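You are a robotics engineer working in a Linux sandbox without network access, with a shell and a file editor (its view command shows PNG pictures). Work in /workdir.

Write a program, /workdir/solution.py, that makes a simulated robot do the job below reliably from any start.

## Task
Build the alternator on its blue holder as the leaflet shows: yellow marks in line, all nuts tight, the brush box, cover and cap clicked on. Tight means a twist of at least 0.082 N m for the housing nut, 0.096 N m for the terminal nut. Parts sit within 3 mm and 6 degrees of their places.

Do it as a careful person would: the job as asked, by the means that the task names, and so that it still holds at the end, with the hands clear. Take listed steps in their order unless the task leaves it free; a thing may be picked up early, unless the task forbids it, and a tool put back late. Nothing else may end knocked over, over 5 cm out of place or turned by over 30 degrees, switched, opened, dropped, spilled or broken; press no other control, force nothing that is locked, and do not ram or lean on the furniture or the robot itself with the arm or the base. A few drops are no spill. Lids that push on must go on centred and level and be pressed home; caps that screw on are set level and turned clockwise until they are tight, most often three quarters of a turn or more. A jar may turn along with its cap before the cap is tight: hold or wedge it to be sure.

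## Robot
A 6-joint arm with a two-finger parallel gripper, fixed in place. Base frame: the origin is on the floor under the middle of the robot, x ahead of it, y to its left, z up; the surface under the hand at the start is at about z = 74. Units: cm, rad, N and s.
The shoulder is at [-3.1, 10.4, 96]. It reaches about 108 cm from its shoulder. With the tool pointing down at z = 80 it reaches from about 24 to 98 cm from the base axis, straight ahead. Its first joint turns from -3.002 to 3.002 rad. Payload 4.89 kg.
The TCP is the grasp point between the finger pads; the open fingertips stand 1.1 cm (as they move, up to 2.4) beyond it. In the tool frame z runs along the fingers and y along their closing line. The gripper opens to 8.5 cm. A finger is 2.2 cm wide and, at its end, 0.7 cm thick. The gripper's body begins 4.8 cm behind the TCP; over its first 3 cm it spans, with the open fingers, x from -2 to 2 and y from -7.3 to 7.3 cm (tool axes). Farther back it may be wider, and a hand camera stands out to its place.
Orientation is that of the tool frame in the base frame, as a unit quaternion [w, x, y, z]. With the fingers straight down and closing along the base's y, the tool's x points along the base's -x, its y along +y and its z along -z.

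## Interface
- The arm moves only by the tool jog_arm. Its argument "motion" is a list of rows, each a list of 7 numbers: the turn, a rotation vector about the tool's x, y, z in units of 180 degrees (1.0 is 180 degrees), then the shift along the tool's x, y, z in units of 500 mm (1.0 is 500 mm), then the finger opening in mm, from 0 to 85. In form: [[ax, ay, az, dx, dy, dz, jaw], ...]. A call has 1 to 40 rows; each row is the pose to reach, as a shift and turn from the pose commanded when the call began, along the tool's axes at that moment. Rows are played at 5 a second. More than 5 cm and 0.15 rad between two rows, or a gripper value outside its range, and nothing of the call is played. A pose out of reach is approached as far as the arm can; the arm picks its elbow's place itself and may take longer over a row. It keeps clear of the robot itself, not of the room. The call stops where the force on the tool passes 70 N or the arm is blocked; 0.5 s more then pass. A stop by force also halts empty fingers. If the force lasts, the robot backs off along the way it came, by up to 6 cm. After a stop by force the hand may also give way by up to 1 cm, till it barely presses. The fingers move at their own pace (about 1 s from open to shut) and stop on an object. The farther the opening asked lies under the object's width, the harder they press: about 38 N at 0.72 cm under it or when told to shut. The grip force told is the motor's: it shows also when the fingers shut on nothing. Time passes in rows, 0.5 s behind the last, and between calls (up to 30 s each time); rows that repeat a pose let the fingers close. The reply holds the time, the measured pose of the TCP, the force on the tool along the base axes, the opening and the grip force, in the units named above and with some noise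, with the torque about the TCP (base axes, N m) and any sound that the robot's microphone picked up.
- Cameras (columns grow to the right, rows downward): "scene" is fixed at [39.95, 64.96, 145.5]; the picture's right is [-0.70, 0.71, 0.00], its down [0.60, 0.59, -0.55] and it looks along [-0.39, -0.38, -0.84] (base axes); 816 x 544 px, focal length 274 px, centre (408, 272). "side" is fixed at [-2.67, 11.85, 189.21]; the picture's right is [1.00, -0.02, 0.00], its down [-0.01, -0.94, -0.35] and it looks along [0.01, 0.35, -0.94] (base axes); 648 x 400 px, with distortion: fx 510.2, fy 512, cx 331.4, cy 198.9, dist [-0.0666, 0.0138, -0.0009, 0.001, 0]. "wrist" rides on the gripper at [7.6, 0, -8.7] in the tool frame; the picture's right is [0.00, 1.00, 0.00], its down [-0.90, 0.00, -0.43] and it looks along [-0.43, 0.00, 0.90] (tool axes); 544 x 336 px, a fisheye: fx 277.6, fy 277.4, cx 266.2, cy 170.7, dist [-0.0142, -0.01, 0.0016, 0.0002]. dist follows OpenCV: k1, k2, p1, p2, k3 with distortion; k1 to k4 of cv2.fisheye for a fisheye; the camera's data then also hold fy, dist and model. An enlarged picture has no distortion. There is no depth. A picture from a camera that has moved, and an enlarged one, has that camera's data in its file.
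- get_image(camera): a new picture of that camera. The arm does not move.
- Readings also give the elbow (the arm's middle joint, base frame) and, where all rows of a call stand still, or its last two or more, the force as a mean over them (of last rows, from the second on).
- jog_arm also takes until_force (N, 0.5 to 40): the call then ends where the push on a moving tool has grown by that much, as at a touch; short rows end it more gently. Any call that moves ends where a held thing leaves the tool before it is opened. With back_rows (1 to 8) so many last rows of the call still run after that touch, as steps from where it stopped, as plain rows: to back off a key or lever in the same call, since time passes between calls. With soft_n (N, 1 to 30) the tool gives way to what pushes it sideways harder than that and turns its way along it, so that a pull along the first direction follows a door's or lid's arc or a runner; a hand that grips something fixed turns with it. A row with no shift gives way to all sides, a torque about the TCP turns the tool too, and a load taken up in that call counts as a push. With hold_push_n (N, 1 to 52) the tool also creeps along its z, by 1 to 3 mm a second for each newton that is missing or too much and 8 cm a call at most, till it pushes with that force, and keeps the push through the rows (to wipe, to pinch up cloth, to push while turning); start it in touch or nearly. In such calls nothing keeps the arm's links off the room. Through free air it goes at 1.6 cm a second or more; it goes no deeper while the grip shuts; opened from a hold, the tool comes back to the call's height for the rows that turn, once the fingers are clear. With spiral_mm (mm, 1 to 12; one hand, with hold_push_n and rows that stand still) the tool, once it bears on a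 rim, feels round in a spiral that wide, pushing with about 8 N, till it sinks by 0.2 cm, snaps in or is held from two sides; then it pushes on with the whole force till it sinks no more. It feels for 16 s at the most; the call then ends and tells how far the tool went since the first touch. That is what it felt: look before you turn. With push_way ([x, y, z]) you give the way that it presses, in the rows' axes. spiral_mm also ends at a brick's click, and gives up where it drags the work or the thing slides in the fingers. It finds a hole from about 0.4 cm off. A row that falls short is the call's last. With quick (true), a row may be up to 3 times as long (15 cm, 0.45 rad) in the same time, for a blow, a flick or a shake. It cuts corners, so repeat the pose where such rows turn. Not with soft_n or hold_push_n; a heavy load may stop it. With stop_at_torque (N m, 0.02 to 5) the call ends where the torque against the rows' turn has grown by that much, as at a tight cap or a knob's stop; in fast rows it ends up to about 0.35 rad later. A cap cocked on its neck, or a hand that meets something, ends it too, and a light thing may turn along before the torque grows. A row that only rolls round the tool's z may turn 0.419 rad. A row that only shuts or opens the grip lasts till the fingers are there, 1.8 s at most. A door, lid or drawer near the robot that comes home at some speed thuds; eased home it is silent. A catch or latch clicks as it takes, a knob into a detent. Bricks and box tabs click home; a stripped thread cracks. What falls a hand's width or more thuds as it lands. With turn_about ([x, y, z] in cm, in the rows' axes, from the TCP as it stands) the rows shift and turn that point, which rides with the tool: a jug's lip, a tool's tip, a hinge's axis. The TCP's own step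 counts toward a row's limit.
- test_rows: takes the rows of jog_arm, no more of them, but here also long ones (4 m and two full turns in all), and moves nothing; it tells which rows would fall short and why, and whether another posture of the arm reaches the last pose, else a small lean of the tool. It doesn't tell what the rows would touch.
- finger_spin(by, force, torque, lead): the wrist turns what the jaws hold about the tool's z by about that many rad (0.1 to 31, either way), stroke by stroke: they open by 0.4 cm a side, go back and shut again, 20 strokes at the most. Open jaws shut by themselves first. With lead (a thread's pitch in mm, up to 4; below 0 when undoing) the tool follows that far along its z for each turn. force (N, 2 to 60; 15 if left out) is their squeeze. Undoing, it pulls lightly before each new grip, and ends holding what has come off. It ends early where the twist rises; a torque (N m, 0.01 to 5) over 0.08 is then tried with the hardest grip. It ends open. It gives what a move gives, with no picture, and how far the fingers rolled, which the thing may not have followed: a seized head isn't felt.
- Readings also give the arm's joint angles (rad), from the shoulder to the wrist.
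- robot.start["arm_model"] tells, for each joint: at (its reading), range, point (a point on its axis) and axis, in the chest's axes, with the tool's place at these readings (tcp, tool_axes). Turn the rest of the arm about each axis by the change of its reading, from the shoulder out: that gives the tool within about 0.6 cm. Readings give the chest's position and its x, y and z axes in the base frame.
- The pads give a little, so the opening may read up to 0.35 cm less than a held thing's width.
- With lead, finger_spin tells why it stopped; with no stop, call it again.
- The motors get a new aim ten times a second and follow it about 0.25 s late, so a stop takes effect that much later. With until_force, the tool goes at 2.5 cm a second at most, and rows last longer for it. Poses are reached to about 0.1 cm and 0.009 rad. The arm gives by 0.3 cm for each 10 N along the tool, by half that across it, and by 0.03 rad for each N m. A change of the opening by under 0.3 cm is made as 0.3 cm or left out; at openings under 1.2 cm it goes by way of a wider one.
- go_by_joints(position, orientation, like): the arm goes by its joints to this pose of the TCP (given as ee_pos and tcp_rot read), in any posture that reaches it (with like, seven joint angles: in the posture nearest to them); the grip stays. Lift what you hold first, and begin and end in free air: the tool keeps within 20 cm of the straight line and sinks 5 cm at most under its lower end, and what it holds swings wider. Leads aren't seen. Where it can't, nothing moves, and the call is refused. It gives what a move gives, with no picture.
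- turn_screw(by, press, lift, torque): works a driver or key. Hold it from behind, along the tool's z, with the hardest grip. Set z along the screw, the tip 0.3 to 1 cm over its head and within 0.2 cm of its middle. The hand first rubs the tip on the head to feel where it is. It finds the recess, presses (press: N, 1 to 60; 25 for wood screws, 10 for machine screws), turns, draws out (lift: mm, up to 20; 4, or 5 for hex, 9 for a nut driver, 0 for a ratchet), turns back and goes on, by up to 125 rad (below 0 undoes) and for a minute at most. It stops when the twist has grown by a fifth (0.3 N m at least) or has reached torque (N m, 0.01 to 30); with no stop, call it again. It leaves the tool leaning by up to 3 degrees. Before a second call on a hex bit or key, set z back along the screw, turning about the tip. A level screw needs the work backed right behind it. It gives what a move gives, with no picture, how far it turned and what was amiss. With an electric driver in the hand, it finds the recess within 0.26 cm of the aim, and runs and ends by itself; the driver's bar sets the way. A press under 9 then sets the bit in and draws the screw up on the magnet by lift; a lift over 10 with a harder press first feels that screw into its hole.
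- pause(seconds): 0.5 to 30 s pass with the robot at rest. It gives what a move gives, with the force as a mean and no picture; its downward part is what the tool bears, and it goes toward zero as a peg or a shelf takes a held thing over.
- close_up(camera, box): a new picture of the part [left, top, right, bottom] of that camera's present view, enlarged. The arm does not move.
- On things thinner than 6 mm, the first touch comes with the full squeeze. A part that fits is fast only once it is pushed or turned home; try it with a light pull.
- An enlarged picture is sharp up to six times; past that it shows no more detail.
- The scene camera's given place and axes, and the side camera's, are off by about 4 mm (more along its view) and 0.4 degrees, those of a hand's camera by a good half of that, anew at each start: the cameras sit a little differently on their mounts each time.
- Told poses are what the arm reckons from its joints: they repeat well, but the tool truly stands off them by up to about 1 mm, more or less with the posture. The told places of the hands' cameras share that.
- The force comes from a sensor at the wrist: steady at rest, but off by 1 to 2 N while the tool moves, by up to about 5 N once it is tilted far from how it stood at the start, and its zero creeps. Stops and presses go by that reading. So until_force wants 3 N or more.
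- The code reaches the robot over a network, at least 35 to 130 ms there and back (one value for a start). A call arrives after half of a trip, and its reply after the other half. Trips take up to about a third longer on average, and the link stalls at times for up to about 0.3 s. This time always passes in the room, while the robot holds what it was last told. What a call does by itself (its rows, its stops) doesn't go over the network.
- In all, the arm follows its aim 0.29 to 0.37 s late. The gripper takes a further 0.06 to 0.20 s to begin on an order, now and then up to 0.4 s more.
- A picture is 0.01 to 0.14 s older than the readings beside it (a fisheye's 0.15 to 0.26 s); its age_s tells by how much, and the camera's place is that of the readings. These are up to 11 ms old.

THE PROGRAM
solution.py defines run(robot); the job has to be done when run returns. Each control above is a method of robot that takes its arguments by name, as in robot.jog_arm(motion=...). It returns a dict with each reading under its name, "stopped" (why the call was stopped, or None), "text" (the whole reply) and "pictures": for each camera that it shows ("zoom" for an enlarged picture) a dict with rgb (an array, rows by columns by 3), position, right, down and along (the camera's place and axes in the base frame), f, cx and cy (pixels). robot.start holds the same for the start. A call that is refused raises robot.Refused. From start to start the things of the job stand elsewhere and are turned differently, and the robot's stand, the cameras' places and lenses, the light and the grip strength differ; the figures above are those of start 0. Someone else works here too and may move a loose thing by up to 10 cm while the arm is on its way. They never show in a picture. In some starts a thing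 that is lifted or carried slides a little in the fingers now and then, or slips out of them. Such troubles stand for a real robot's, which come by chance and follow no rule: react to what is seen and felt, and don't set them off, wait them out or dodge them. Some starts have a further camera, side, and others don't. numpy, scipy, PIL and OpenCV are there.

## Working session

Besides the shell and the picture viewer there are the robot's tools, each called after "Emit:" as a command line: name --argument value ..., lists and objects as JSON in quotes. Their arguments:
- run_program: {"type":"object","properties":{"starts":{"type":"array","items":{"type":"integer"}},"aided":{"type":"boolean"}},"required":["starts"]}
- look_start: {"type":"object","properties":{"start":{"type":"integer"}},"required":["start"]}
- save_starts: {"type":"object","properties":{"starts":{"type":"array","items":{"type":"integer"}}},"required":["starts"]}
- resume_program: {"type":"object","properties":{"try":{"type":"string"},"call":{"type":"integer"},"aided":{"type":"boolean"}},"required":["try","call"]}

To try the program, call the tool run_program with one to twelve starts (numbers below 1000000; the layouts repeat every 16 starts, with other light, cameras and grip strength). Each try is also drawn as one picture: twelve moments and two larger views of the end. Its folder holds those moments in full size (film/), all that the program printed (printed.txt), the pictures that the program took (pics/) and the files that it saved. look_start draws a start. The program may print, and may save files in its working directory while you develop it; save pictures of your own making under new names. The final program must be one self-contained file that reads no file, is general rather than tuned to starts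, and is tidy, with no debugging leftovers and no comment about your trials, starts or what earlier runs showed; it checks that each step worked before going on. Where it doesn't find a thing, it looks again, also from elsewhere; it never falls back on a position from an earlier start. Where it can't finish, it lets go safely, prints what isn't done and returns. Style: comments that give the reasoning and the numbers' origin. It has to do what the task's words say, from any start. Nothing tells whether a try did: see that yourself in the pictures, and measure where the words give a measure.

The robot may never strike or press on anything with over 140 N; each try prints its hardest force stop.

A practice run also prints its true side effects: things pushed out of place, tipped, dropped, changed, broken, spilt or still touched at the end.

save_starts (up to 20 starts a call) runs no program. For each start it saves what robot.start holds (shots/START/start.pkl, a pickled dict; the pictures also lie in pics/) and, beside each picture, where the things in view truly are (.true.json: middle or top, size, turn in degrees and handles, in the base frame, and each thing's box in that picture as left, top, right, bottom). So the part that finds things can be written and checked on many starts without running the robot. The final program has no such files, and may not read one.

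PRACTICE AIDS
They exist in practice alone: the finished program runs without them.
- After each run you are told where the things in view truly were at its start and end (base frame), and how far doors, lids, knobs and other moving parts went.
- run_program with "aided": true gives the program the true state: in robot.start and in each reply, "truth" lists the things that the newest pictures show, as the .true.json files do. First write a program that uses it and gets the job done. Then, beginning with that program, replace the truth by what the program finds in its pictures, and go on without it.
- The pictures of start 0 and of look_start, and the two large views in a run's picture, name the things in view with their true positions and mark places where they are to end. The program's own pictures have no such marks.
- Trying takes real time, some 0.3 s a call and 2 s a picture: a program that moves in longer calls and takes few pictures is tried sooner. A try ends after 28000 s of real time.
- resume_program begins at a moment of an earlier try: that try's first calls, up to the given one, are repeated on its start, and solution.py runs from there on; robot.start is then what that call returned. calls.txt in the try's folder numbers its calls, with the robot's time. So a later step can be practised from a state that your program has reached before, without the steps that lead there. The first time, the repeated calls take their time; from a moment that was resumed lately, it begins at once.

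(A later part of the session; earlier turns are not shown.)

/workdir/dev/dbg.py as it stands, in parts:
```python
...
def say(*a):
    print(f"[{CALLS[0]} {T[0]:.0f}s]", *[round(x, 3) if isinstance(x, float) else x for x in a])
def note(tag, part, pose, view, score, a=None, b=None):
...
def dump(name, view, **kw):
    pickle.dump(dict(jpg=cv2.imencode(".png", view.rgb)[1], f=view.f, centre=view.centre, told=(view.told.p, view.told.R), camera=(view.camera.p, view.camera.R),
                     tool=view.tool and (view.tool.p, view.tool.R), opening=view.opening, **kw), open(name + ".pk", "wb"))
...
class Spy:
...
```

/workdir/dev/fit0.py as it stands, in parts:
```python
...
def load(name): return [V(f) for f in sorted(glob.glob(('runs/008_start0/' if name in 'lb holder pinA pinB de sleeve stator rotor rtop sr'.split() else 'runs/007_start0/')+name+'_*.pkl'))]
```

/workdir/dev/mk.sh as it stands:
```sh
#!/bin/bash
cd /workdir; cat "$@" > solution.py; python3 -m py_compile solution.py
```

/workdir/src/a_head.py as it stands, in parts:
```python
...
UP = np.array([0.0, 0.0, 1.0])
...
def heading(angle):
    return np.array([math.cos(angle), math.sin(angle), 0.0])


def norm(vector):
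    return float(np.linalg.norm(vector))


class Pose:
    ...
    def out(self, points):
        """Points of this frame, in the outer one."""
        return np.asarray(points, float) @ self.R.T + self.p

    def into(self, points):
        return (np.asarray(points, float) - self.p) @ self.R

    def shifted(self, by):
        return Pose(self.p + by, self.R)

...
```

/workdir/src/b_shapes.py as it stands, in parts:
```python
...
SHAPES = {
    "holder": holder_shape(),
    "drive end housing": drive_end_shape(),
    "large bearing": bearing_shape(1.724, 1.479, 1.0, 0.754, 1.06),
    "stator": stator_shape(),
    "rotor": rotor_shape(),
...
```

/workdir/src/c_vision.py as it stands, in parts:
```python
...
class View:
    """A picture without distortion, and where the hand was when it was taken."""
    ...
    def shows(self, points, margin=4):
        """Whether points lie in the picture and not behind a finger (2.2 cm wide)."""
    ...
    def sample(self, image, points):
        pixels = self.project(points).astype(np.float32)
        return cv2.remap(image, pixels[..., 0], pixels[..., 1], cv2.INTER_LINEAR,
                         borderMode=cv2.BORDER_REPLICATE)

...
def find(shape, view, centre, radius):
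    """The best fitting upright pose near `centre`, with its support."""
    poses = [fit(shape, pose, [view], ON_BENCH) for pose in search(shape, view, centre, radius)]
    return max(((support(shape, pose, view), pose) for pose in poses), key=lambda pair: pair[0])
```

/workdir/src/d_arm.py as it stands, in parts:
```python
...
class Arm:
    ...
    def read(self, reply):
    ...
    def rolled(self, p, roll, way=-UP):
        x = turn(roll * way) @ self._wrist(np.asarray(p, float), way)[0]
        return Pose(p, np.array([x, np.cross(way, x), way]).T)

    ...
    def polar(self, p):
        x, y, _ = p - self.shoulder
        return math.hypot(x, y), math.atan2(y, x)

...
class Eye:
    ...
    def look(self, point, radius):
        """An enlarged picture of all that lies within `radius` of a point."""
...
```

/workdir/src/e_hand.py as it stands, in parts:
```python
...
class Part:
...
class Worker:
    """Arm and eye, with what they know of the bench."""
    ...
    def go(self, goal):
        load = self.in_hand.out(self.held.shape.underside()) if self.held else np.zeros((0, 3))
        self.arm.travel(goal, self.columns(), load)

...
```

```bash
cd /workdir; cat src/d_arm.py
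```

```text
# ------------------------------------------------------------------------------------------
# The arm: paths, guarded moves and the fingers
# ------------------------------------------------------------------------------------------

WIDE_OPEN = 8.5
ROW_SHIFT, ROW_TURN = 4.5, 0.14     # a little under the 5 cm and 0.15 rad that a row may take
ROLL_LIMIT = 2.85                   # the last joint ends at 3.05 rad
HARD_GRIP = 0.8                     # this far under a thing's width the fingers press with all of 38 N
# The joints move in steps, so the readings scatter this much round the commanded pose.
SCATTER = np.diag([0.035, 0.035, 0.035, 0.0025, 0.0025, 0.004]) ** 2


def hand_pose(p, yaw):
    """Fingers straight down.  The camera looks along heading(yaw); they close across it."""
    return Pose(p, turn(yaw * UP) @ np.diag([-1.0, 1.0, -1.0]))


def hand_points(opening):
    """The corners of fingers, knuckles, palm, camera and wrist, in the tool frame."""
    tip, half = tip_reach(opening), opening / 2
    edges = [(1.1, half, tip), (1.1, half + 0.8, tip), (1.1, half + 1.0, tip - 2.2),
             (1.4, half + 2.0, tip - 3.4), (1.4, half + 3.1, tip - 4.6), (2.0, half + 1.2, tip - 4.0),
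             (2.0, half, tip - 4.0), (2.0, 6.3 + half / 4, -6.2), (3.7, 2.0, -6.5), (3.7, 0.0, -6.5),
             (4.5, 4.5, -12.0), (6.0, 0.0, -16.0)]
    points = [(x * i, y * j, z) for x, y, z in edges for i in (-1, -0.5, 0, 0.5, 1) for j in (-1, 1)]
    points += [(x, y, z) for x, z in ((5.5, -8.5), (7.6, -7.7), (10.0, -7.2), (11.0, -10.0))
               for y in (-2.6, 0, 2.6)]
    return np.array(points)


def gap(points, columns):
    """How near the points come to any of the upright columns (x, y, radius, top)."""
    aside = np.linalg.norm(points[:, None, :2] - columns[:, :2], axis=2) - columns[:, 2]
    return float(np.maximum(aside, points[:, 2:] - columns[:, 3]).min(initial=9.0))


def lift_needed(points, columns, margin):
    """How far the points must rise to pass the columns by that margin."""
    near = np.linalg.norm(points[:, None, :2] - columns[:, :2], axis=2) < columns[:, 2] + margin
    return float((columns[:, 3] + margin - points[:, 2:])[near].max(initial=0.0))


class Arm:
    def __init__(self, robot):
        self.robot = robot
        self.read(robot.start)
        self.aim, self.doubt = self.tool, SCATTER       # the commanded pose, and its covariance
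        self.jaw = WIDE_OPEN                            # the opening asked for
        self.shoulder = np.array(robot.start["chest position"]) + robot.start["arm_model"]["point"][0]

    def read(self, reply):
        w, x, y, z = reply["tcp_rot"]
        self.tool = Pose(reply["ee_pos"], Rotation.from_quat([x, y, z, w]).as_matrix())
        self.opening = reply["grip_width"]
        self.force = np.array(reply.get("mean force", reply["ft_force"]), float)
        self.torque = np.array(reply["wrist_torque"], float)
        self.stopped, self.text = reply["stopped"], reply["text"]
        self.short = any(key.startswith("out of reach") for key in reply)

    # From the arm model: the wrist's centre lies 24.2 cm behind the TCP, 13.33 cm beside the
    # arm's plane and 9.97 cm from the forearm's end; the two long links make 81.7 cm.

    def _wrist(self, p, way):
        """For fingers at p that point along `way`: the tool's x at no roll, and the arm's stretch."""
        wrist = p - 24.2 * way - self.shoulder
        first = math.atan2(wrist[1], wrist[0]) - math.asin(min(1.0, 13.33 / norm(wrist[:2])))
        across = heading(first + PI / 2)
        link = np.cross(across, way)
        link /= norm(link)
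        return link, norm(wrist + 9.97 * link - 13.33 * across)

    def roll(self, pose):
        """The last joint's angle at that pose."""
        link, _ = self._wrist(pose.p, pose.R[:, 2])
        return math.atan2(np.cross(link, pose.R[:, 0]) @ pose.R[:, 2], link @ pose.R[:, 0])

    def rolled(self, p, roll, way=-UP):
        x = turn(roll * way) @ self._wrist(np.asarray(p, float), way)[0]
        return Pose(p, np.array([x, np.cross(way, x), way]).T)

    def spare_reach(self, pose):
        return 80.5 - self._wrist(pose.p, pose.R[:, 2])[1]

    def reaches(self, pose):
        return self.spare_reach(pose) > 0 and abs(self.roll(pose)) < ROLL_LIMIT

    def polar(self, p):
        x, y, _ = p - self.shoulder
        return math.hypot(x, y), math.atan2(y, x)

    def _rows(self, poses, jaws):
        back = self.aim.inverse()
        steps = [back @ pose for pose in poses]
        return [[*map(float, rotvec(step.R) / PI), *map(float, step.p / 50), 10.0 * float(jaw)]
                for step, jaw in zip(steps, jaws)]

    def _track(self, aim):
        """Rows count from the commanded pose, which is not told: a Kalman filter follows it."""
        swing = np.eye(6)
        swing[:3, 3:] = np.cross(np.eye(3), aim.p - self.aim.p).T
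        self.miss = np.r_[self.tool.p - aim.p, rotvec(self.tool.R @ aim.R.T)]; open("miss.txt", "a").write(f"{CALLS[0]} {norm(aim.p - self.aim.p):.1f} {np.round(10 * self.miss[:3], 1)} {np.round(1000 * self.miss[3:])} {np.round(10 * np.sqrt(np.diag(self.doubt)[:3]), 2)}\n")
        self.aim, self.doubt = aim, swing @ self.doubt @ swing.T + 0.03 * SCATTER
        if norm(self.force[:2]) < 2.5 and self.force[2] < 3.0:      # nothing bends the arm
            gain = self.doubt @ np.linalg.inv(self.doubt + SCATTER)
            step = gain @ np.r_[self.tool.p - aim.p, rotvec(self.tool.R @ aim.R.T)]
            self.aim = Pose(aim.p + step[:3], turn(step[3:]) @ aim.R)
            self.doubt = self.doubt - gain @ self.doubt

    def _lose_track(self):
        """After the robot has steered by itself.  It gives by 0.03 cm for each newton."""
        self.aim, self.doubt = self.tool.shifted(-0.03 * max(self.force[2], 0) * UP), 25 * SCATTER

    def play(self, poses, jaws=None, **how):
        """Plays poses as rows.  Tells whether all were played."""
        todo = list(zip(poses, jaws or [self.jaw] * len(poses)))
        while todo:
            todo[:0] = [(pose, todo[0][1]) for pose in self.line(self.aim, todo[0][0], 4.95, 0.149)[:-1]]
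            (poses, jaws), todo = zip(*todo[:40]), todo[40:]
            self.read(self.robot.jog_arm(motion=self._rows(poses, jaws), **how))
            way = poses[-1].p - self.aim.p
            if "on the row's line" in (self.stopped or "") and norm(way) > 0.01:
                self._track(Pose(self.aim.p + way * ((self.tool.p - self.aim.p) @ way) / (way @ way), poses[-1].R))
            elif self.stopped or self.short or "hold_push_n" in how:
                self._lose_track()
            else:
                self._track(poses[-1])
            if self.stopped or self.short:
                return False
        return True

    @staticmethod
    def line(start, goal, shift=ROW_SHIFT, angle=ROW_TURN):
        way, spin = goal.p - start.p, rotvec(goal.R @ start.R.T)
        n = max(1, math.ceil(norm(way) / shift), math.ceil(norm(spin) / angle))
        return [Pose(start.p + way * k / n, turn(spin * k / n) @ start.R) for k in range(1, n + 1)]

    def move(self, goal, shift=ROW_SHIFT):
        """Straight through free air."""
        if not self.play(self.line(self.aim, goal, shift)):
            raise Trouble(f"the arm did not get through: {self.stopped or 'out of reach'}")

    def feel(self, goal, force=5.0, shift=0.25):
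        """Straight to the goal or to a touch.  Tells whether it got there."""
        return self.play(self.line(self.aim, goal, shift, 0.05), until_force=force)

    def press(self, force, rows=6, **how):
        self.play([self.aim] * rows, hold_push_n=force, **how)

    def rest(self, seconds=0.5):
        self.read(self.robot.pause(seconds=seconds))

    def fingers(self, opening):
        self.jaw = min(WIDE_OPEN, max(0.0, opening))
        self.play([self.aim] * 2)

    def route(self, goal, columns, load, keep_out):
        """A path round the base that rises just as far as hand and load need to clear the columns."""
        points = np.vstack([hand_points(self.jaw), hand_points(self.opening), load])
        ends = []
        for pose in (self.aim, goal):
            r, bearing = self.polar(pose.p)
            ends.append(np.r_[r, bearing, self.roll(pose), turn(-bearing * UP) @ pose.R[:, 2]])
        out = [np.r_[max(end[0], keep_out), end[1:]] for end in ends]
        track = [ends[0]]
        for a, b in zip([ends[0]] + out, out + [ends[1]]):
            change = np.abs(b - a)
            n = math.ceil(max(math.hypot(change[0], change[1] * max(a[0], b[0])) / 3.2,
                              (abs(b[1] - a[1] - b[2] + a[2]) + norm(change[3:])) / 0.125) - 1e-6)
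            track += [a + (b - a) * k / n for k in range(1, n + 1)]
        poses = []
        for r, bearing, roll, *way in track:
            p = (self.shoulder + r * heading(bearing)) * [1, 1, 0] + min(self.aim.p[2], goal.p[2]) * UP
            pose = self.rolled(p, roll, turn(bearing * UP) @ way / norm(way))
            poses.append(pose.raised(lift_needed(pose.out(points), columns, 2.0)))
        need = np.array([self.aim.p[2]] + [pose.p[2] for pose in poses] + [goal.p[2]])
        # One hump; each height is taken a step early and left a step late, as the arm cuts corners.
        need = np.maximum(np.maximum(need[:-2], need[2:]), need[1:-1])
        heights = np.minimum(np.maximum.accumulate(need), np.maximum.accumulate(need[::-1])[::-1])
        path, last = [], self.aim
        for pose, z in zip(poses, heights):
            pose = pose.raised(z - pose.p[2])
            path += self.line(last, pose, 4.8, 0.145)
            last = pose
        return path + self.line(last, goal, 3.0)

    def travel(self, goal, columns, load=np.zeros((0, 3))):
        """To the goal, over what stands in the way; wider round the base if the robot is in the way."""
        for keep_out in (0.0, 45.0, 55.0):
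            path = self.route(goal, columns, load, keep_out)
            sample = path[::-math.ceil(len(path) / 40)][::-1]
            doubtful = any(self.polar(pose.p)[0] < 52 or self.spare_reach(pose) < 0 for pose in sample)
            if not doubtful or "would fall short" not in self.robot.test_rows(
                    motion=self._rows(sample, [self.jaw] * 40))["text"]:
                if self.play(path + [goal]):
                    return
                raise Trouble(f"the arm did not get through: {self.stopped or 'out of reach'}")
        raise Trouble("no way for the arm")


class Eye:
    """The wrist camera."""

    def __init__(self, robot, arm):
        self.robot, self.arm = robot, arm
        picture = robot.start["pictures"]["wrist"]
        self.lens = {key: picture[key] for key in ("f", "fy", "cx", "cy", "dist")}
        self.size = np.array(picture["rgb"].shape[1::-1])
        self.mount = arm.tool.inverse() @ camera_pose(picture)
        self.fix = Pose()

    def look(self, point, radius):
        """An enlarged picture of all that lies within `radius` of a point."""
        q = (self.arm.tool @ self.mount).into(point)
        off = math.atan2(norm(q[:2]), q[2])
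        bent = off * (1 + sum(k * off ** (2 * n + 2) for n, k in enumerate(self.lens["dist"])))
        middle = bent * q[:2] / max(norm(q[:2]), 1e-9) * [self.lens["f"], self.lens["fy"]]
        middle = np.clip(middle + [self.lens["cx"], self.lens["cy"]], 10, self.size - 10)
        # Past six times, an enlargement shows nothing more.
        half = max(self.lens["f"] * math.atan(radius / norm(q)), self.size[0] / 12)
        half = np.minimum(half, np.minimum(middle, self.size - middle))
        box = [int(round(v)) for v in (*(middle - half), *(middle + half))]
        picture = self.robot.close_up(camera="wrist", box=box)["pictures"]["zoom"]
        return View(picture, self.arm.tool, self.arm.opening, self.fix)
```

```bash
cd /workdir; cat src/e_hand.py; cat dev/dbg.py dev/x1.py dev/b.sh dev/r1.py
```

```text
# ------------------------------------------------------------------------------------------
# Handling: taking a part, carrying it and bringing it to its seat
# ------------------------------------------------------------------------------------------

class Grip:
    """Where the fingers take a part: its width there, their tips' height, and the hand's yaws."""

    def __init__(self, width, tips, yaws=None, at=(0, 0), spare=1.2):
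        self.width, self.tips, self.yaws, self.at, self.spare = width, tips, yaws, at, spare

    def hands(self, shape):
        """The hand's possible poses in the part's frame."""
        z = self.tips + tip_reach(self.width)
        if not shape.period:
            return [Pose.level((0, 0, 0), a) @ hand_pose((*self.at, z), 0) for a in np.arange(24) * PI / 12]
        return [hand_pose((*self.at, z), a) for a in self.yaws]


def every(step, first=0.0):
    return first + np.arange(round(2 * PI / step)) * step


TERMINAL_WAY = math.atan2(TERMINAL[1], TERMINAL[0])

GRIPS = {
    "drive end housing": Grip(4.5, 0.65, every(PI / 2), spare=1.0),     # the seat, between the studs
    "large bearing": Grip(3.5, 0.45),
    "stator": Grip(1.25, 1.9, at=(0, 4.36), spare=1.4),                 # too wide to span: its wall
    "rotor": Grip(1.2, 9.9, spare=2.0),
    "small bearing": Grip(2.8, 0.2),
    "sleeve": Grip(3.3, 0.2),
    "slip ring housing": Grip(2.9, 3.7, every(PI, TERMINAL_WAY)),       # the boss, clear of the stud
    "housing nut": Grip(1.19, 0.25, every(PI / 3, PI / 2), spare=1.0),
    "regulator": Grip(1.39, 0.25, every(PI)),
    "rectifier": Grip(1.68, 1.2, every(PI / 6), at=TERMINAL),
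    "brush box": Grip(3.7, 0.6, every(PI), at=(0, -0.71)),
    "cover": Grip(3.37, 3.55, every(PI, TERMINAL_WAY)),
    "bush": Grip(2.08, 1.65),
    "terminal nut": Grip(1.41, 0.2, every(PI / 3, PI / 2), spare=1.0),
    "cap": Grip(1.49, 0.4),
}


class Part:
    def __init__(self, name, pose):
        self.name, self.pose = name, pose
        self.shape, self.grip = SHAPES[name], GRIPS.get(name)
        self.built = False

    @property
    def middle(self):
        """The middle of its outline, in its own frame."""
        return (self.shape.points.min(0) + self.shape.points.max(0)) / 2

    @property
    def size(self):
        return float(np.linalg.norm(self.shape.points - self.middle, axis=1).max())

    @property
    def height(self):
        return max(top for *_, top in self.shape.bulk)


class Worker:
    """Arm and eye, with what they know of the bench."""

    def __init__(self, robot):
        self.robot = robot
        self.arm = Arm(robot)
        self.eye = Eye(robot, self.arm)
        self.bench = 74.0
        self.holder = None
        self.parts = []
        self.others = np.zeros((0, 4))      # columns for all that is no part of this job
        self.held = self.in_hand = None     # the part in the fingers, and its pose in the tool frame

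    def columns(self, but=None):
        return np.vstack([self.others] + [part.shape.columns(part.pose) for part in self.parts
                                          if part is not but and part is not self.held])

    def go(self, goal):
        load = self.in_hand.out(self.held.shape.underside()) if self.held else np.zeros((0, 3))
        self.arm.travel(goal, self.columns(), load)

    def look_at(self, part, pose=None, margin=0.6):
        pose = pose or part.pose
        return self.eye.look(pose.out(part.middle), part.size + margin)

    def calibrate(self):
        """Finds the holder's exact pose, and how the camera really sits on the hand."""
        arm, holder = self.arm, self.holder
        views = []
        # Opposite rolls tell the camera's offset, two heights its aim, two distances its roll.
        for roll, height, back in ((2.35, 12, 0), (0.8, 24, -4), (-0.8, 12, 4), (-2.35, 24, 2)):
            hand = arm.rolled(holder.pose.p + height * UP, roll)
            self.go(hand.shifted(hand.R[:, 0] * (back - 4)))
            arm.rest()
            views.append(self.eye.look(holder.pose.p + 3 * UP, 9.0))
            if len(views) == 1:
                _, holder.pose = find(holder.shape, views[0], holder.pose.p, 1.5)
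        # Pictures do not tell the camera's height over the fingertips; a touch on the ring does.
        arm.jaw = 0.0
        yaw = holder.pose.yaw + PI / 2 * round(wrap(Pose(R=arm.tool.R * [-1, 1, -1]).yaw - holder.pose.yaw) / (PI / 2))
        spot = hand_pose(holder.pose.out([0, -3.48, 3.52 + tip_reach(0)]), yaw)
        self.go(spot.raised(1.5))
        if arm.feel(spot.raised(-1.0), 4.0, 0.15):
            raise Trouble("the holder's ring was not felt")
        holder.pose.p[2] += arm.tool.p[2] - spot.p[2]
        self.bench = holder.pose.p[2]
        arm.move(spot.raised(4.0))
        for windows in ((0.5, 0.3, 0.2, 0.12), (0.1, 0.07, 0.05, 0.04)):
            holder.pose, self.eye.fix = fit(holder.shape, holder.pose, views, (1, 1, 0.01, 0.003, 0.003, 0.1),
                                            windows, fix=self.eye.fix)
        return views

    def room(self, part, hand):
        """How far the open hand stays from everything else."""
        grip = part.grip
        points = np.vstack([hand_points(grip.width + grip.spare), hand_points(grip.width)])
        return gap(hand.out(points), self.columns(but=part))

    def choose_hand(self, part, fits=lambda in_part: True):
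        """Of the grips with room enough, the one nearest to the hand's present roll."""
        options = []
        for in_part in filter(fits, part.grip.hands(part.shape)):
            hand = part.pose @ in_part
            if self.arm.reaches(hand):
                cost = abs(self.arm.roll(hand) - self.arm.roll(self.arm.tool))
                options.append((min(self.room(part, hand), 1.5) - 0.1 * cost, hand))
        if not options:
            raise Trouble(f"the {part.name} is out of reach")
        return max(options, key=lambda option: option[0])[1]

    def take(self, part, fits=lambda in_part: True):
        arm, grip = self.arm, part.grip
        arm.jaw = WIDE_OPEN
        for _ in range(3):
            hand = self.choose_hand(part, fits)
            # Seen from nearly straight above, an error in height does not shift the part.
            middle = part.pose.out(part.middle)
            over = Pose(middle * [1, 1, 0] + (self.bench + part.height + 3.5 + 1.2 * part.size) * UP, hand.R)
            self.go(over.shifted(-hand.R[:, 0] * (6.5 - 0.5 * part.size)))
            arm.rest()
            view = self.look_at(part, margin=1.5)
            was = part.pose
            score, part.pose = find(part.shape, view, was.p * [1, 1, 0] + self.bench * UP, 1.5)
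            note("look", part, part.pose, view, score)
            if score < 0.5:
                raise Trouble(f"the {part.name} is not there")
            if not part.shape.period:
                part.pose = Pose(part.pose.p, was.R)
            hand = self.choose_hand(part, fits)
            if abs(arm.roll(hand) - arm.roll(arm.tool)) < 0.6:
                break
        arm.jaw = grip.width + grip.spare
        clear = part.height - grip.tips + 1.0 if part.name in ("rotor", "drive end housing", "stator") else 2.2
        self.go(hand.raised(clear))
        if not arm.feel(hand, 6.0, 0.4):
            raise Trouble(f"the fingers touched something at the {part.name}")
        arm.fingers(grip.width - HARD_GRIP)
        say("gripped", part.name, arm.opening, arm.force, arm.tool.p - hand.p)
        if abs(arm.opening + 0.1 - grip.width) > 0.35:
            raise Trouble(f"the fingers did not get the {part.name}")
        view = self.look_at(part)
        pose = fit(part.shape, part.pose, [view], (0.04, 0.2, 0.04, 0.005, 0.005, 0.05), axes=arm.tool.R)
        note("grip", part, pose, view, support(part.shape, pose, view), arm.tool.inverse() @ part.pose, arm.tool.inverse() @ pose)
        self.held = part
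        self.note_hold(pose, view)
        arm.move(arm.aim.raised(2.0), 0.7)

    def note_hold(self, pose, view):
        self.in_hand, self.in_camera = self.arm.tool.inverse() @ pose, view.camera.inverse() @ pose
        self.held_support = support(self.held.shape, pose, view)

    def check_hand(self):
        """Looks whether the held part has slid, and measures it anew if so."""
        shape, tool = self.held.shape, self.arm.tool
        view = self.look_at(self.held, tool @ self.in_hand, margin=1.0)
        pose = old = view.camera @ self.in_camera
        score = support(shape, pose, view)
        if score < 0.85 * self.held_support:
            # Between the pads it can only sink, shift along them and swing; a round grip may also turn.
            for sunk in np.arange(0.0, 1.3, 0.2):
                slid = fit(shape, old.raised(-sunk), [view], (0.08, 0.02, 0.2, 0.005, 0.04, 0.04), axes=tool.R)
                if support(shape, slid, view) > score + 0.03:
                    pose, score = slid, support(shape, slid, view)
        note("hand", self.held, pose, view, score, tool.inverse() @ old, tool.inverse() @ pose)
        if score < 0.6 * self.held_support:
            raise Trouble(f"the {self.held.name} no longer sits in the fingers")
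        self.note_hold(pose, view)
        return norm(pose.p - old.p)

    def hand_for(self, seat):
        return seat @ self.in_hand.inverse()

    def bring(self, seats, above):
        """Carries the held part to the handiest of the like seats, and stops `above` it."""
        arm = self.arm
        seats = [seat for seat in seats if arm.reaches(self.hand_for(seat))]
        seat = min(seats, key=lambda seat: abs(arm.roll(self.hand_for(seat)) - arm.roll(arm.tool)))
        self.go(self.hand_for(seat).raised(above + 1.0))
        arm.rest()
        self.check_hand()
        arm.move(self.hand_for(seat).raised(above), 0.5)
        return seat

    def depth(self, seat):
        """How far the held part still stands over its seat."""
        return (self.arm.tool @ self.in_hand).p[2] - seat.p[2]

    def let_go(self, spare=None):
        part = self.held
        part.pose = self.arm.tool @ self.in_hand
        self.held = None
        self.arm.fingers(part.grip.width + (spare or part.grip.spare))


import pickle, base64, zlib, time
np.set_printoptions(suppress=True, precision=3, linewidth=160)
CALLS = [0]
T = [0.0]
def say(*a):
    print(f"[{CALLS[0]} {T[0]:.0f}s]", *[round(x, 3) if isinstance(x, float) else x for x in a])
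def note(tag, part, pose, view, score, a=None, b=None):
    extra = ""
    if a is not None:
        extra = f"d={b.p - a.p} r={rotvec(b.R @ a.R.T)}"
    say(tag, part.name, pose.p, round(pose.yaw, 3), f"tilt {pose.tilt:.3f} sup {score:.2f}", extra)
    im = view.rgb.copy()
    pts, _, _ = visible_edges(part.shape, pose, view)
    for u in view.project(pts):
        cv2.circle(im, (int(round(u[0] * 8)), int(round(u[1] * 8))), 8, (0, 255, 0), -1, cv2.LINE_AA, 3)
    name = f"v{CALLS[0]:04d}_{tag}_{part.name.replace(' ', '')}"
    cv2.imwrite(name + ".jpg", im[::-1, ::-1, ::-1])
    dump(name, view, pose=(pose.p, pose.R), part=part.name)
def dump(name, view, **kw):
    pickle.dump(dict(jpg=cv2.imencode(".png", view.rgb)[1], f=view.f, centre=view.centre, told=(view.told.p, view.told.R), camera=(view.camera.p, view.camera.R),
                     tool=view.tool and (view.tool.p, view.tool.R), opening=view.opening, **kw), open(name + ".pk", "wb"))
def snap(w, tag, point, radius):
    v = w.eye.look(point, radius); cv2.imwrite(f"v{CALLS[0]:04d}_{tag}.jpg", v.rgb[::-1, ::-1, ::-1]); dump(f"v{CALLS[0]:04d}_{tag}", v); return v
class Spy:
    def __init__(self, robot):
        self._r, self.start, self.Refused = robot, robot.start, robot.Refused
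    def __getattr__(self, name):
        f = getattr(self._r, name)
        def call(**kw):
            r = f(**kw); CALLS[0] += 1; T[0] = r.get("time", T[0]); self.last = r
            with open("trace.pk", "ab") as h: pickle.dump((CALLS[0], name, kw, {k: v for k, v in r.items() if k not in ("pictures", "truth")}), h)
            for line in r["text"].split("\n"):
                if "sound" in line.lower() or "hear" in line.lower(): say("SOUND", line)
            return r
        return call
def flat(o):
    if isinstance(o, Pose): return ("Pose", o.p.tolist(), o.R.tolist())
    if isinstance(o, np.ndarray): return ("arr", o.tolist(), o.shape)
    if isinstance(o, dict): return {k: flat(v) for k, v in o.items()}
    if isinstance(o, list): return [flat(v) for v in o]
    if isinstance(o, np.floating): return float(o)
    return o
def unflat(o):
    if isinstance(o, tuple) and o and o[0] == "Pose": return Pose(o[1], o[2])
    if isinstance(o, tuple) and o and o[0] == "arr": return np.array(o[1]).reshape(o[2])
    if isinstance(o, dict): return {k: unflat(v) for k, v in o.items()}
    if isinstance(o, list): return [unflat(v) for v in o]
    return o
def checkpoint(w, tag):
    w.arm.rest()
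    skip = ("robot", "arm", "eye", "parts", "holder", "held", "shape", "grip")
    own = lambda o: flat({k: v for k, v in vars(o).items() if k not in skip})
    state = dict(w=own(w), arm=own(w.arm), eye=own(w.eye), parts=[own(p) for p in w.parts], calls=CALLS[0],
                 holder=w.parts.index(w.holder), held=w.parts.index(w.held) if w.held else None)
    open(f"state_{tag}.txt", "w").write(repr(state)); say("CHECKPOINT", tag)
def restore(cls, robot, state):
    state = unflat(state)
    w = cls.__new__(cls); w.__dict__.update(state["w"]); w.robot = robot
    w.arm = Arm.__new__(Arm); w.arm.__dict__.update(state["arm"]); w.arm.robot = robot
    w.eye = Eye.__new__(Eye); w.eye.__dict__.update(state["eye"]); w.eye.robot = robot; w.eye.arm = w.arm
    w.parts = []
    for d in state["parts"]:
        p = Part(d["name"], d["pose"]); p.__dict__.update(d); w.parts.append(p)
    w.holder = w.parts[state["holder"]]; w.held = None if state["held"] is None else w.parts[state["held"]]
    CALLS[0] = state["calls"]; w.arm.read(robot.start)
    return w
def true_of(robot, name):
    t = robot.get_image(camera="wrist").get("truth")
    t = t["things"] if isinstance(t, dict) else t
    return [(x["centre"], x.get("turn")) for x in t or [] if name in x["name"]]


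START0 = {"holder": [(2.4, 56.9, 0.02)], "drive end housing": [(1.5, 38.3, 1.17)], "large bearing": [(8.3, 68.2, 0)], "stator": [(-17.7, 52.5, 0)], "rotor": [(-31, 52.9, 0)],
 "small bearing": [(33.75, 35.95, 0)], "sleeve": [(-11.9, 36.3, 0)], "slip ring housing": [(-37.2, 73.3, -2.395)], "rectifier": [(27.4, 56, -2.59)], "regulator": [(15.6, 44.2, .845)],
 "brush box": [(38.35, 61, -2.5)], "cover": [(32.4, 83.1, 2.98)], "bush": [(12.7, 58.7, 0)], "terminal nut": [(19.75, 53.94, .41)], "cap": [(28, 40.6, 0)],
 "housing nut": [(17, 33.1, 0), (15.8, 50.9, 0), (35.4, 74.1, 0), (25.9, 47.25, 0)]}
def setup0(robot):
    w = Worker(robot)
    w.parts = [Part(n, Pose.level((x, y, 74), a)) for n, l in START0.items() for x, y, a in l]
    w.holder = w.parts[0]
    cols = [(2.5 + x, 56.75 + 17 + 1.5 + k * 2, 1.5, 74 + (k * 2 + 3) * 1.73) for x in np.arange(-21, 22, 2) for k in range(7)]
    cols += [(-14.5, 65.7, 5.7, 79.2)]
    w.others = np.array(cols)
    return w
def P(w, name): return next(p for p in w.parts if p.name == name and not p.built)
def seat_at(w, z, at=(0, 0)): return w.holder.pose @ Pose((at[0], at[1], z))
def rounds(seat, n=24): return [seat @ Pose.level((0, 0, 0), k * 2 * PI / n) for k in range(n)]
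def st(w, tag, seat=None):
    a = w.arm
    say(tag, "depth %.3f" % w.depth(seat) if seat and w.held else "", "tips %.3f" % (a.tool.p[2] - tip_reach(a.opening) - w.bench), "F", a.force, "T", a.torque, "w", a.opening, (a.stopped or "")[:60])
def verify(w, part, seat, slack=(0.1, 0.1, 0.3, 0.02, 0.02, 0.03)):
    a = w.arm; a.jaw = WIDE_OPEN; views = []
    hand = hand_pose(seat.p + (part.height + 5 + 1.2 * part.size) * UP, Pose(R=a.tool.R * [-1, 1, -1]).yaw)
    for back in (-5, 3):
        w.go(hand.shifted(hand.R[:, 0] * back)); a.rest(); views.append(w.look_at(part, seat, 1.0))
    pose = fit(part.shape, seat, views, slack, (0.4, 0.2, 0.12, 0.07, 0.05, 0.04))
    for v in views: CALLS[0] += 0; note("ver%d" % views.index(v), part, pose, v, support(part.shape, pose, v))
    say("  in holder frame", w.holder.pose.into(pose.p))
    part.pose, part.built = pose, True
def take(w, p, **kw):
    for _ in range(3):
        try: return w.take(p, **kw)
        except Trouble as e:
            say("TROUBLE", e); w.held = None; w.arm.fingers(w.arm.opening + 1.8); w.arm.move(w.arm.aim.raised(2))
    raise Trouble("gave up")
def B(w, name): return next(p for p in w.parts if p.name == name and p.built)
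def tell(a): print("   TEXT", [l for l in a.text.split("\n") if not l.startswith(("time", "ee_pos", "tcp_rot", "ft_force", "mean force", "wrist_torque", "grip_width", "joint", "elbow", "chest"))])
#!/bin/bash
# dev/b.sh tail.py [state file]
cd /workdir; S=tmp/state.py; if [ -n "$2" ]; then (echo -n "STATE = "; cat $2; echo) > $S; else echo "STATE = None" > $S; fi
dev/mk.sh src/[a-y]_*.py dev/dbg.py dev/x1.py $S $1
def run(robot):
    t0 = time.time()
    robot = Spy(robot); w = restore(Worker, robot, STATE); a = w.arm; a._lose_track(); a.jaw = 1.9; w.held = None; CALLS[0] = 220
    spin = lambda x: a.aim @ Pose(R=turn(x * UP))
    a.rest(1); say("zero", a.torque)
    a.fingers(0.3); say("closed", a.torque, a.opening)
    for k in range(16):
        a.play([spin(0.05)] * 3); say("turn", round(0.05 * (k + 1), 2), robot.last["joint angles"][6], a.torque, a.opening)
        if abs(a.torque[2]) > 0.45: break
    print(true_of(robot, "housing nut"), time.time() - t0)
```

View /workdir/start0/pics/000_scene.png

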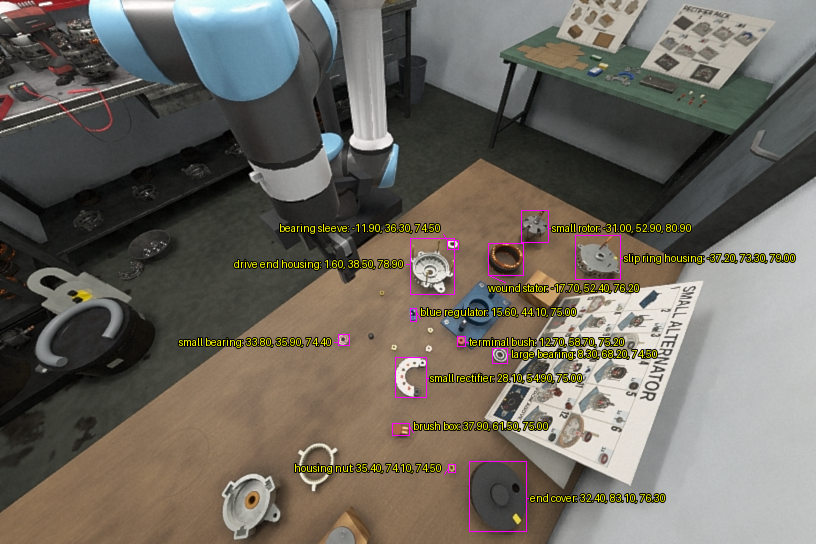

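View /workdir/tmp/leaf.png

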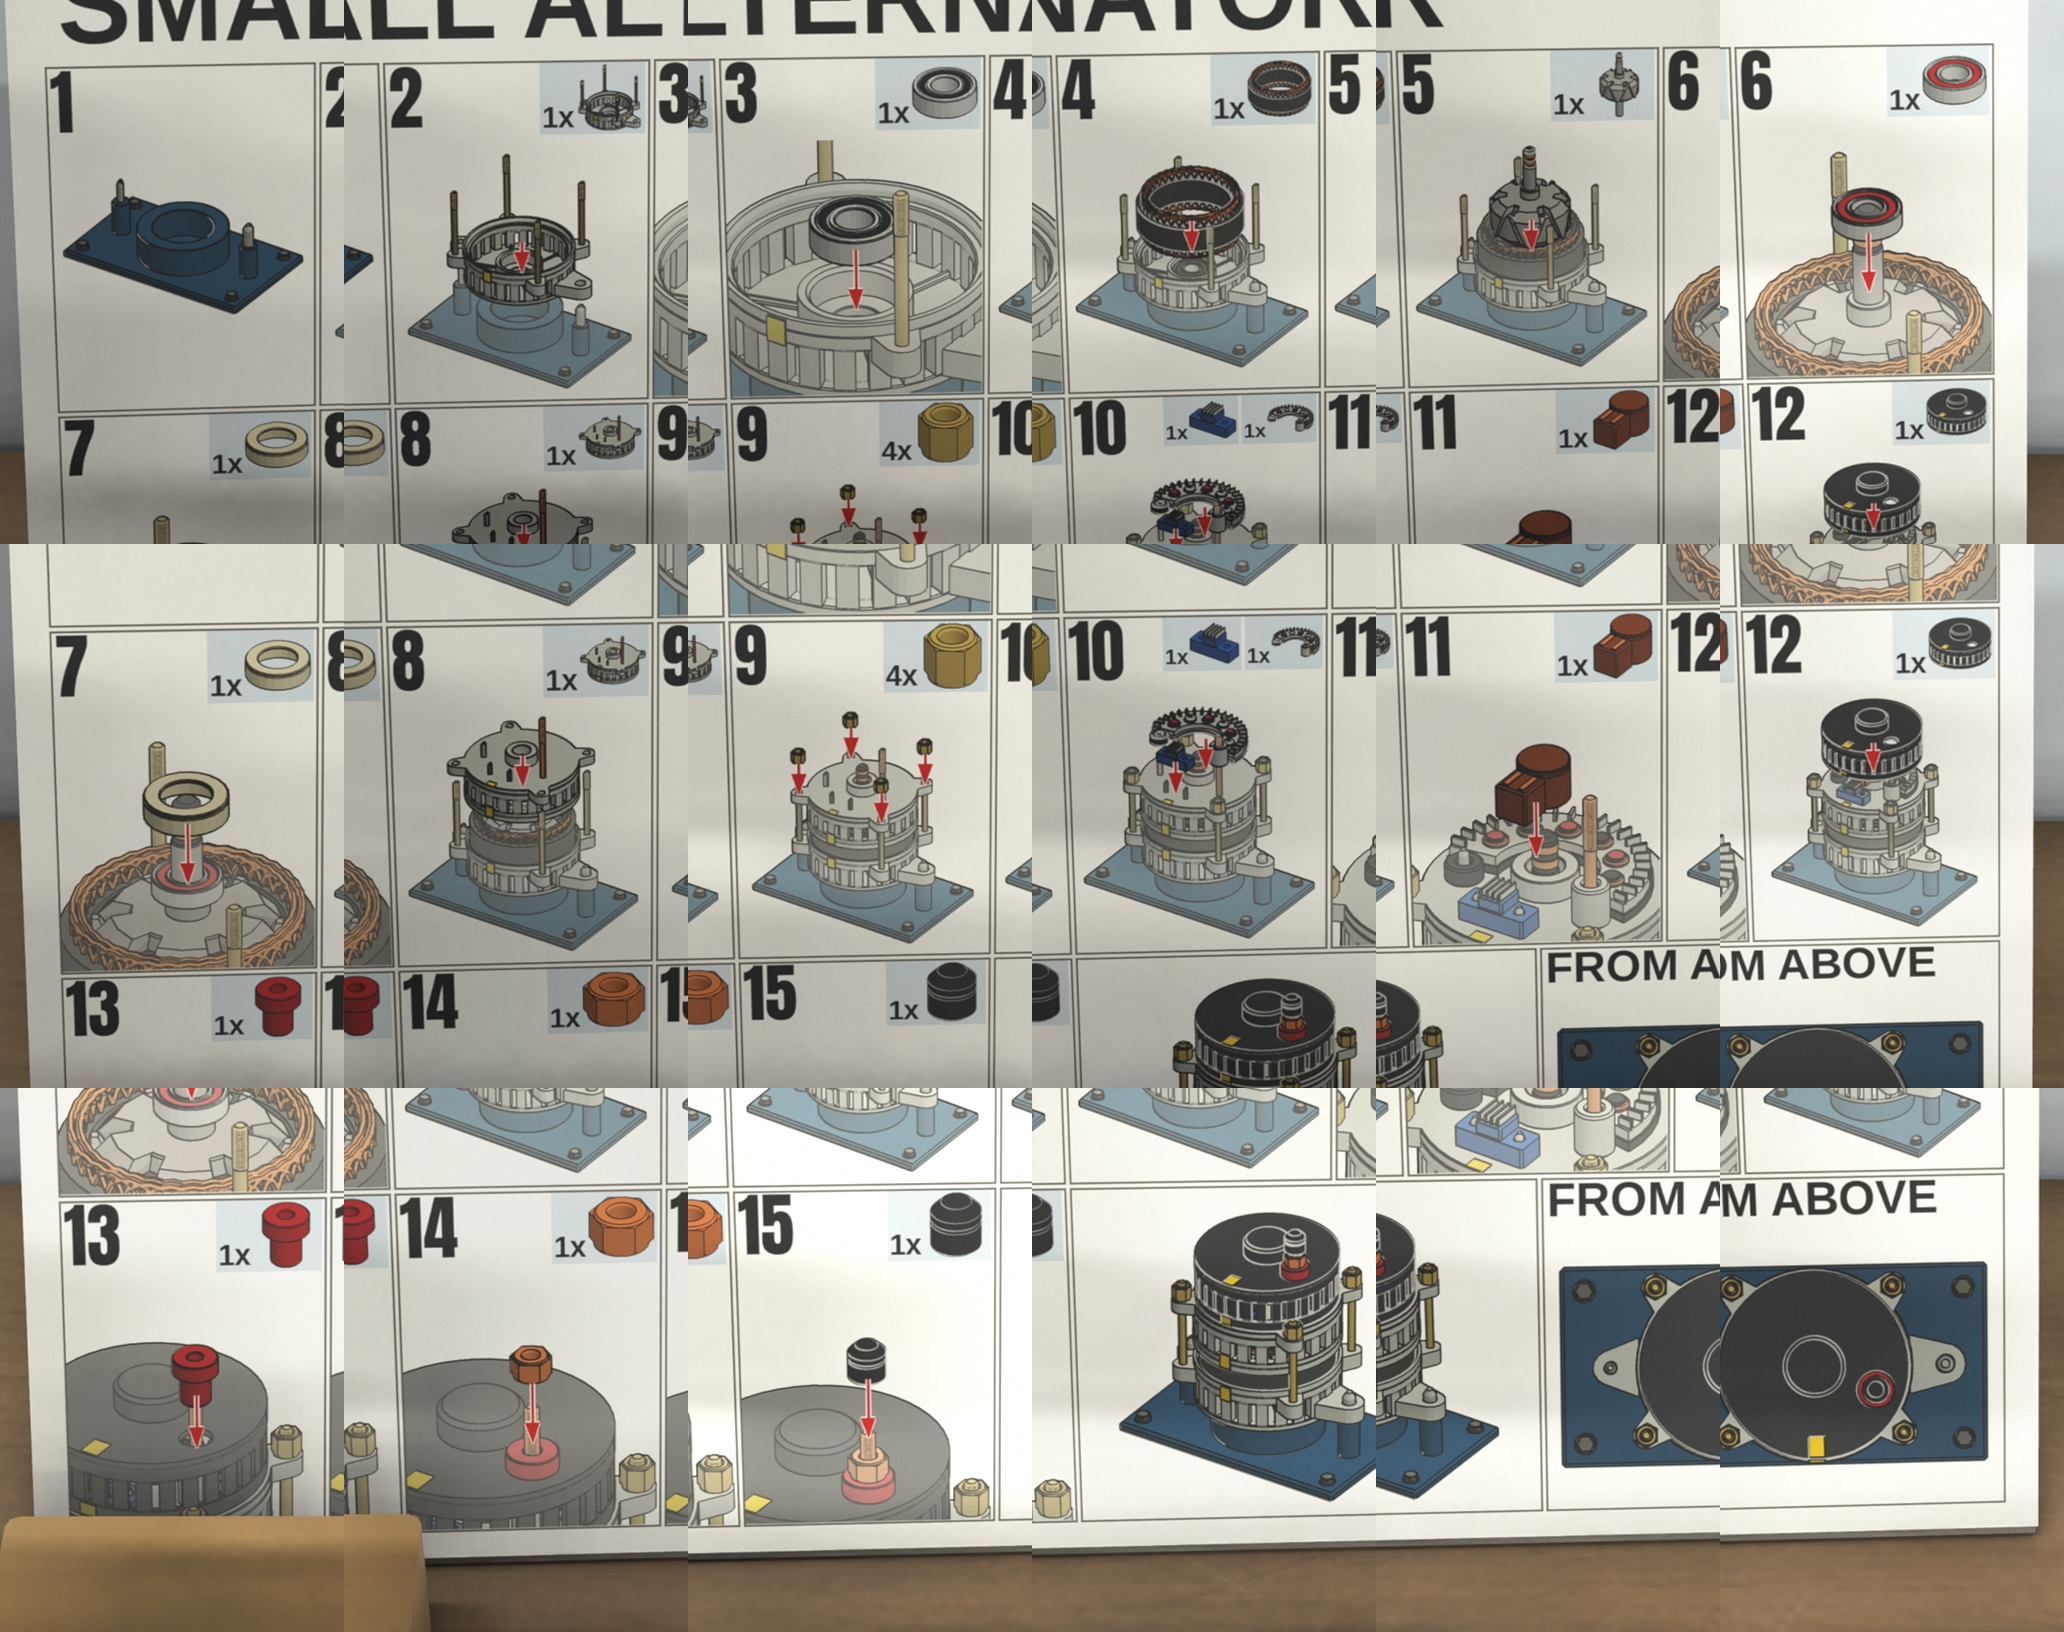

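```bash
cd /workdir; cat tmp/h1.py; cat dev/truth.py; ls shots/0 shots/0/pics; python3 -c "
import json;d=json.load(open('shots/1/pics/000_scene.true.json'));print(type(d)); print(json.dumps(d)[:1500])"
```

```text
import pickle
exec(open('src/a_head.py').read()+open('src/b_shapes.py').read()+open('src/c_vision.py').read())
np.set_printoptions(suppress=True,precision=2)
ims=[]
for s in range(16):
    d=pickle.load(open(f'shots/{s}/start.pkl','rb')); v=View(d['pictures']['scene'])
    g=np.arange(-110,110,1.0); pts=np.dstack([*np.meshgrid(g,g),np.full((220,220),75.5)])
    im=v.sample(v.rgb,pts).astype(np.float32)+8; ok=v.shows(pts)
    L=np.log(im); blue=(L[...,2]-L[...,0]>0.4)&(L[...,2]-L[...,1]>0.1)&ok&(im[...,2]<215)
    r=np.hypot(pts[...,0]-6,pts[...,1]); blue&=(r>30)&(r<95)
    k=cv2.getStructuringElement(cv2.MORPH_ELLIPSE,(11,11)).astype(np.float32); k2=cv2.getStructuringElement(cv2.MORPH_ELLIPSE,(31,31)).astype(np.float32)
    b=blue.astype(np.float32); sc=cv2.filter2D(b,-1,k/k.sum()); sc=cv2.GaussianBlur(sc,(0,0),3)
    j,i=np.unravel_index(sc.argmax(),sc.shape); p=pts[j,i]
    print(s,p,round(float(sc.max()),2),'r,az',round(r[j,i]),round(math.atan2(p[1],p[0]-6),2),d['ee_pos'],list(d['pictures']))
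    o=(im-8).astype(np.uint8)*ok[...,None]; cv2.circle(o,(int(i),int(j)),12,(255,0,0),1); ims.append(o[::-1,60:])
cv2.imwrite('tmp/s.png',cv2.resize(np.vstack([np.hstack(ims[i:i+8]) for i in (0,8)])[...,::-1],None,fx=1.4,fy=1.4))
import json,glob,numpy as np
def truth(s):
    out={}
    L=[]
    for f in sorted(glob.glob(f'/workdir/shots/{s}/pics/*.true.json')):
        for t in json.load(open(f))['things']:
            key=(t['name'],tuple(t['centre']))
            if key not in out: out[key]=t
    return list(out.values())
shots/0:
pics
start.pkl

shots/0/pics:
000_scene.json
000_scene.png
000_scene.true.json
000_side.json
000_side.png
000_side.true.json
000_wrist.json
000_wrist.png
000_wrist.true.json
<class 'dict'>
{"time_s": 0.0, "things": [{"name": "drive end housing", "centre": [26.1, 37.8, 78.9], "size": [16.1, 10.8, 9.9], "yaw": -61.0, "tilt": 0, "foot_top_z": [74.0, 83.9], "box": [409, 276, 479, 347]}, {"name": "large bearing", "centre": [77.8, 34.5, 74.5], "size": [3.5, 3.5, 1.1], "yaw": 165.0, "tilt": 0, "foot_top_z": [74.0, 75.1], "box": [194, 406, 215, 426]}, {"name": "wound stator", "centre": [26.2, 65.4, 76.2], "size": [10.0, 10.0, 4.5], "yaw": -69.0, "tilt": 0, "foot_top_z": [74.0, 78.5], "box": [483, 412, 540, 473]}, {"name": "small rotor", "centre": [41.7, 55.2, 80.9], "size": [7.5, 7.5, 13.8], "yaw": -100.0, "tilt": 0, "foot_top_z": [74.0, 87.8], "box": [393, 408, 435, 456]}, {"name": "small bearing", "centre": [46.7, 13.6, 74.4], "size": [2.8, 2.8, 0.8], "yaw": 80.0, "tilt": 0, "foot_top_z": [74.0, 74.8], "box": [308, 258, 320, 270]}, {"name": "bearing sleeve", "centre": [35.5, 44.7, 74.5], "size": [3.3, 3.3, 0.9], "yaw": 162.0, "tilt": 0, "foot_top_z": [74.0, 74.9], "box": [409, 356, 425, 373]}, {"name": "slip ring housing", "centre": [2.7, 60.9, 79.0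], "size": [11.2, 10.8, 10.0], "yaw": -108.0, "tilt": 0, "foot_top_z": [74.0, 84.0], "box": [564, 331, 630, 391]}, {"name": "small rectifier", "centre": [65.0, 36.6, 75.0], "size": [9.3, 6.9, 2.0], "yaw": 162.0, "tilt": 0, "foot_top_z": [74.0, 76.0], "box": [245, 377, 294, 416]}, {"name": "blue regulator", "centre": [52.9, 57.1, 75.0], "size": [3.3, 1.4, 2.0], "yaw": -38.0, "tilt": 0, "foot_top_z": [74.0, 75.9], "box": [35
```

```bash
cd /workdir; python3 - <<'E'
import re
s=open('src/d_arm.py').read()
s=re.sub(r'        self\.miss = np\.r_.*\n','',s)
s=s.replace('''        box = [int(round(v)) for v in (*(middle - half), *(middle + half))]
        picture = self.robot.close_up(camera="wrist", box=box)["pictures"]["zoom"]
        return View(picture, self.arm.tool, self.arm.opening, self.fix)
''','''        return self.enlarge([*(middle - half), *(middle + half)])

    def enlarge(self, box):
        picture = self.robot.close_up(camera="wrist", box=[int(round(v)) for v in box])["pictures"]["zoom"]
        return View(picture, self.arm.tool, self.arm.opening, self.fix)

    def look_around(self):
        """Two overlapping pictures of the upper two thirds of the view, which the fingers leave free."""
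        width, height = self.size
        return [self.enlarge([width * left, 0, width * (left + 0.48), height * 0.68]) for left in (0.08, 0.43)]

    def takes_in(self, hand, points):
        """Which points `look_around` would show well from that pose of the hand."""
        x, y, z = (hand @ self.mount).into(points).T
        return (np.abs(x) < 0.72 * z) & (y > -0.58 * z) & (y < 0.08 * z)
''')
open('src/d_arm.py','w').write(s)
E
cat > dev/r1.py <<'E'
def spot_holder(picture, shoulder):
    view = View(picture)
    grid = np.arange(-110.0, 110.0)
    points = np.dstack([*np.meshgrid(grid, grid), np.full((220, 220), 75.5)])
    red, green, blue = np.log(view.sample(view.rgb, points).astype(np.float32) + 8).transpose(2, 0, 1)
    away = np.linalg.norm((points - shoulder)[..., :2], axis=2)
    mask = (blue - red > 0.4) & (blue - green > 0.1) & (blue < 5.37) & view.shows(points) & (away > 30) & (away < 95)
    disc = cv2.getStructuringElement(cv2.MORPH_ELLIPSE, (11, 11)).astype(np.float32)
    share = cv2.GaussianBlur(cv2.filter2D(mask.astype(np.float32), -1, disc / disc.sum()), (0, 0), 3)
    return points[np.unravel_index(share.argmax(), share.shape)] * [1, 1, 0] + 74 * UP

def viewpoints(w, spots, roll):
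    arm = w.arm
    middle = arm.polar(spots.mean(0))[1]
    hands = [arm.rolled((arm.shoulder + r * heading(middle + a)) * [1, 1, 0] + (w.bench + 34) * UP, roll)
             for r in (49, 58, 67, 76) for a in np.arange(-1.0, 1.01, 0.1)]
    sees = np.array([w.eye.takes_in(hand, spots) for hand in hands])
    chosen, todo = [], sees.any(0)
    while todo.sum() > 0.015 * len(spots):
        # Spots that few viewpoints show come first, or they would each need one of their own.
        best = np.argmax((sees[:, todo] / sees[:, todo].sum(0)).sum(1))
        chosen.append(hands[best]); todo &= ~sees[best]
    chosen.sort(key=lambda hand: arm.polar(hand.p)[1])
    return chosen if norm(chosen[0].p - arm.tool.p) < norm(chosen[-1].p - arm.tool.p) else chosen[::-1]

def run(robot):
    t0 = time.time()
    robot = Spy(robot); w = Worker(robot); a = w.arm
    p = spot_holder(robot.start["pictures"]["scene"], a.shoulder)
    hand = a.rolled(p + 34 * UP, 1.3); w.go(hand.shifted(hand.R[:, 0] * 4)); 
    v = w.eye.look(p, 17)
    s, pose = find(SHAPES["holder"], v, p, 5.0)
    w.holder = Part("holder", pose); note("holder", w.holder, pose, v, s)
    spots = pose.out([(x, y, 0) for x in np.arange(-45, 46, 3) for y in np.arange(-28, 31, 3)])
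    spots = spots[[24 < a.polar(q)[0] < 104 for q in spots]]
    truth = {}
    for k, hand in enumerate(viewpoints(w, spots, 1.3)):
        try: w.go(hand)
        except Trouble as e: say("TROUBLE", e); continue
        for j, v in enumerate(w.eye.look_around()):
            dump(f"s{k}{j}", v)
            t = robot.last.get("truth") or []
            for x in (t["things"] if isinstance(t, dict) else t): truth[(x["name"], tuple(x["centre"]))] = x
        say("pose", k, a.polar(a.tool.p))
    pickle.dump(dict(truth=list(truth.values()), holder=(pose.p, pose.R)), open("truth.pk", "wb"))
    print("real", time.time() - t0, t0)
E
dev/b.sh dev/r1.py; python3 -c "import solution"
```

```text
(no output)
```

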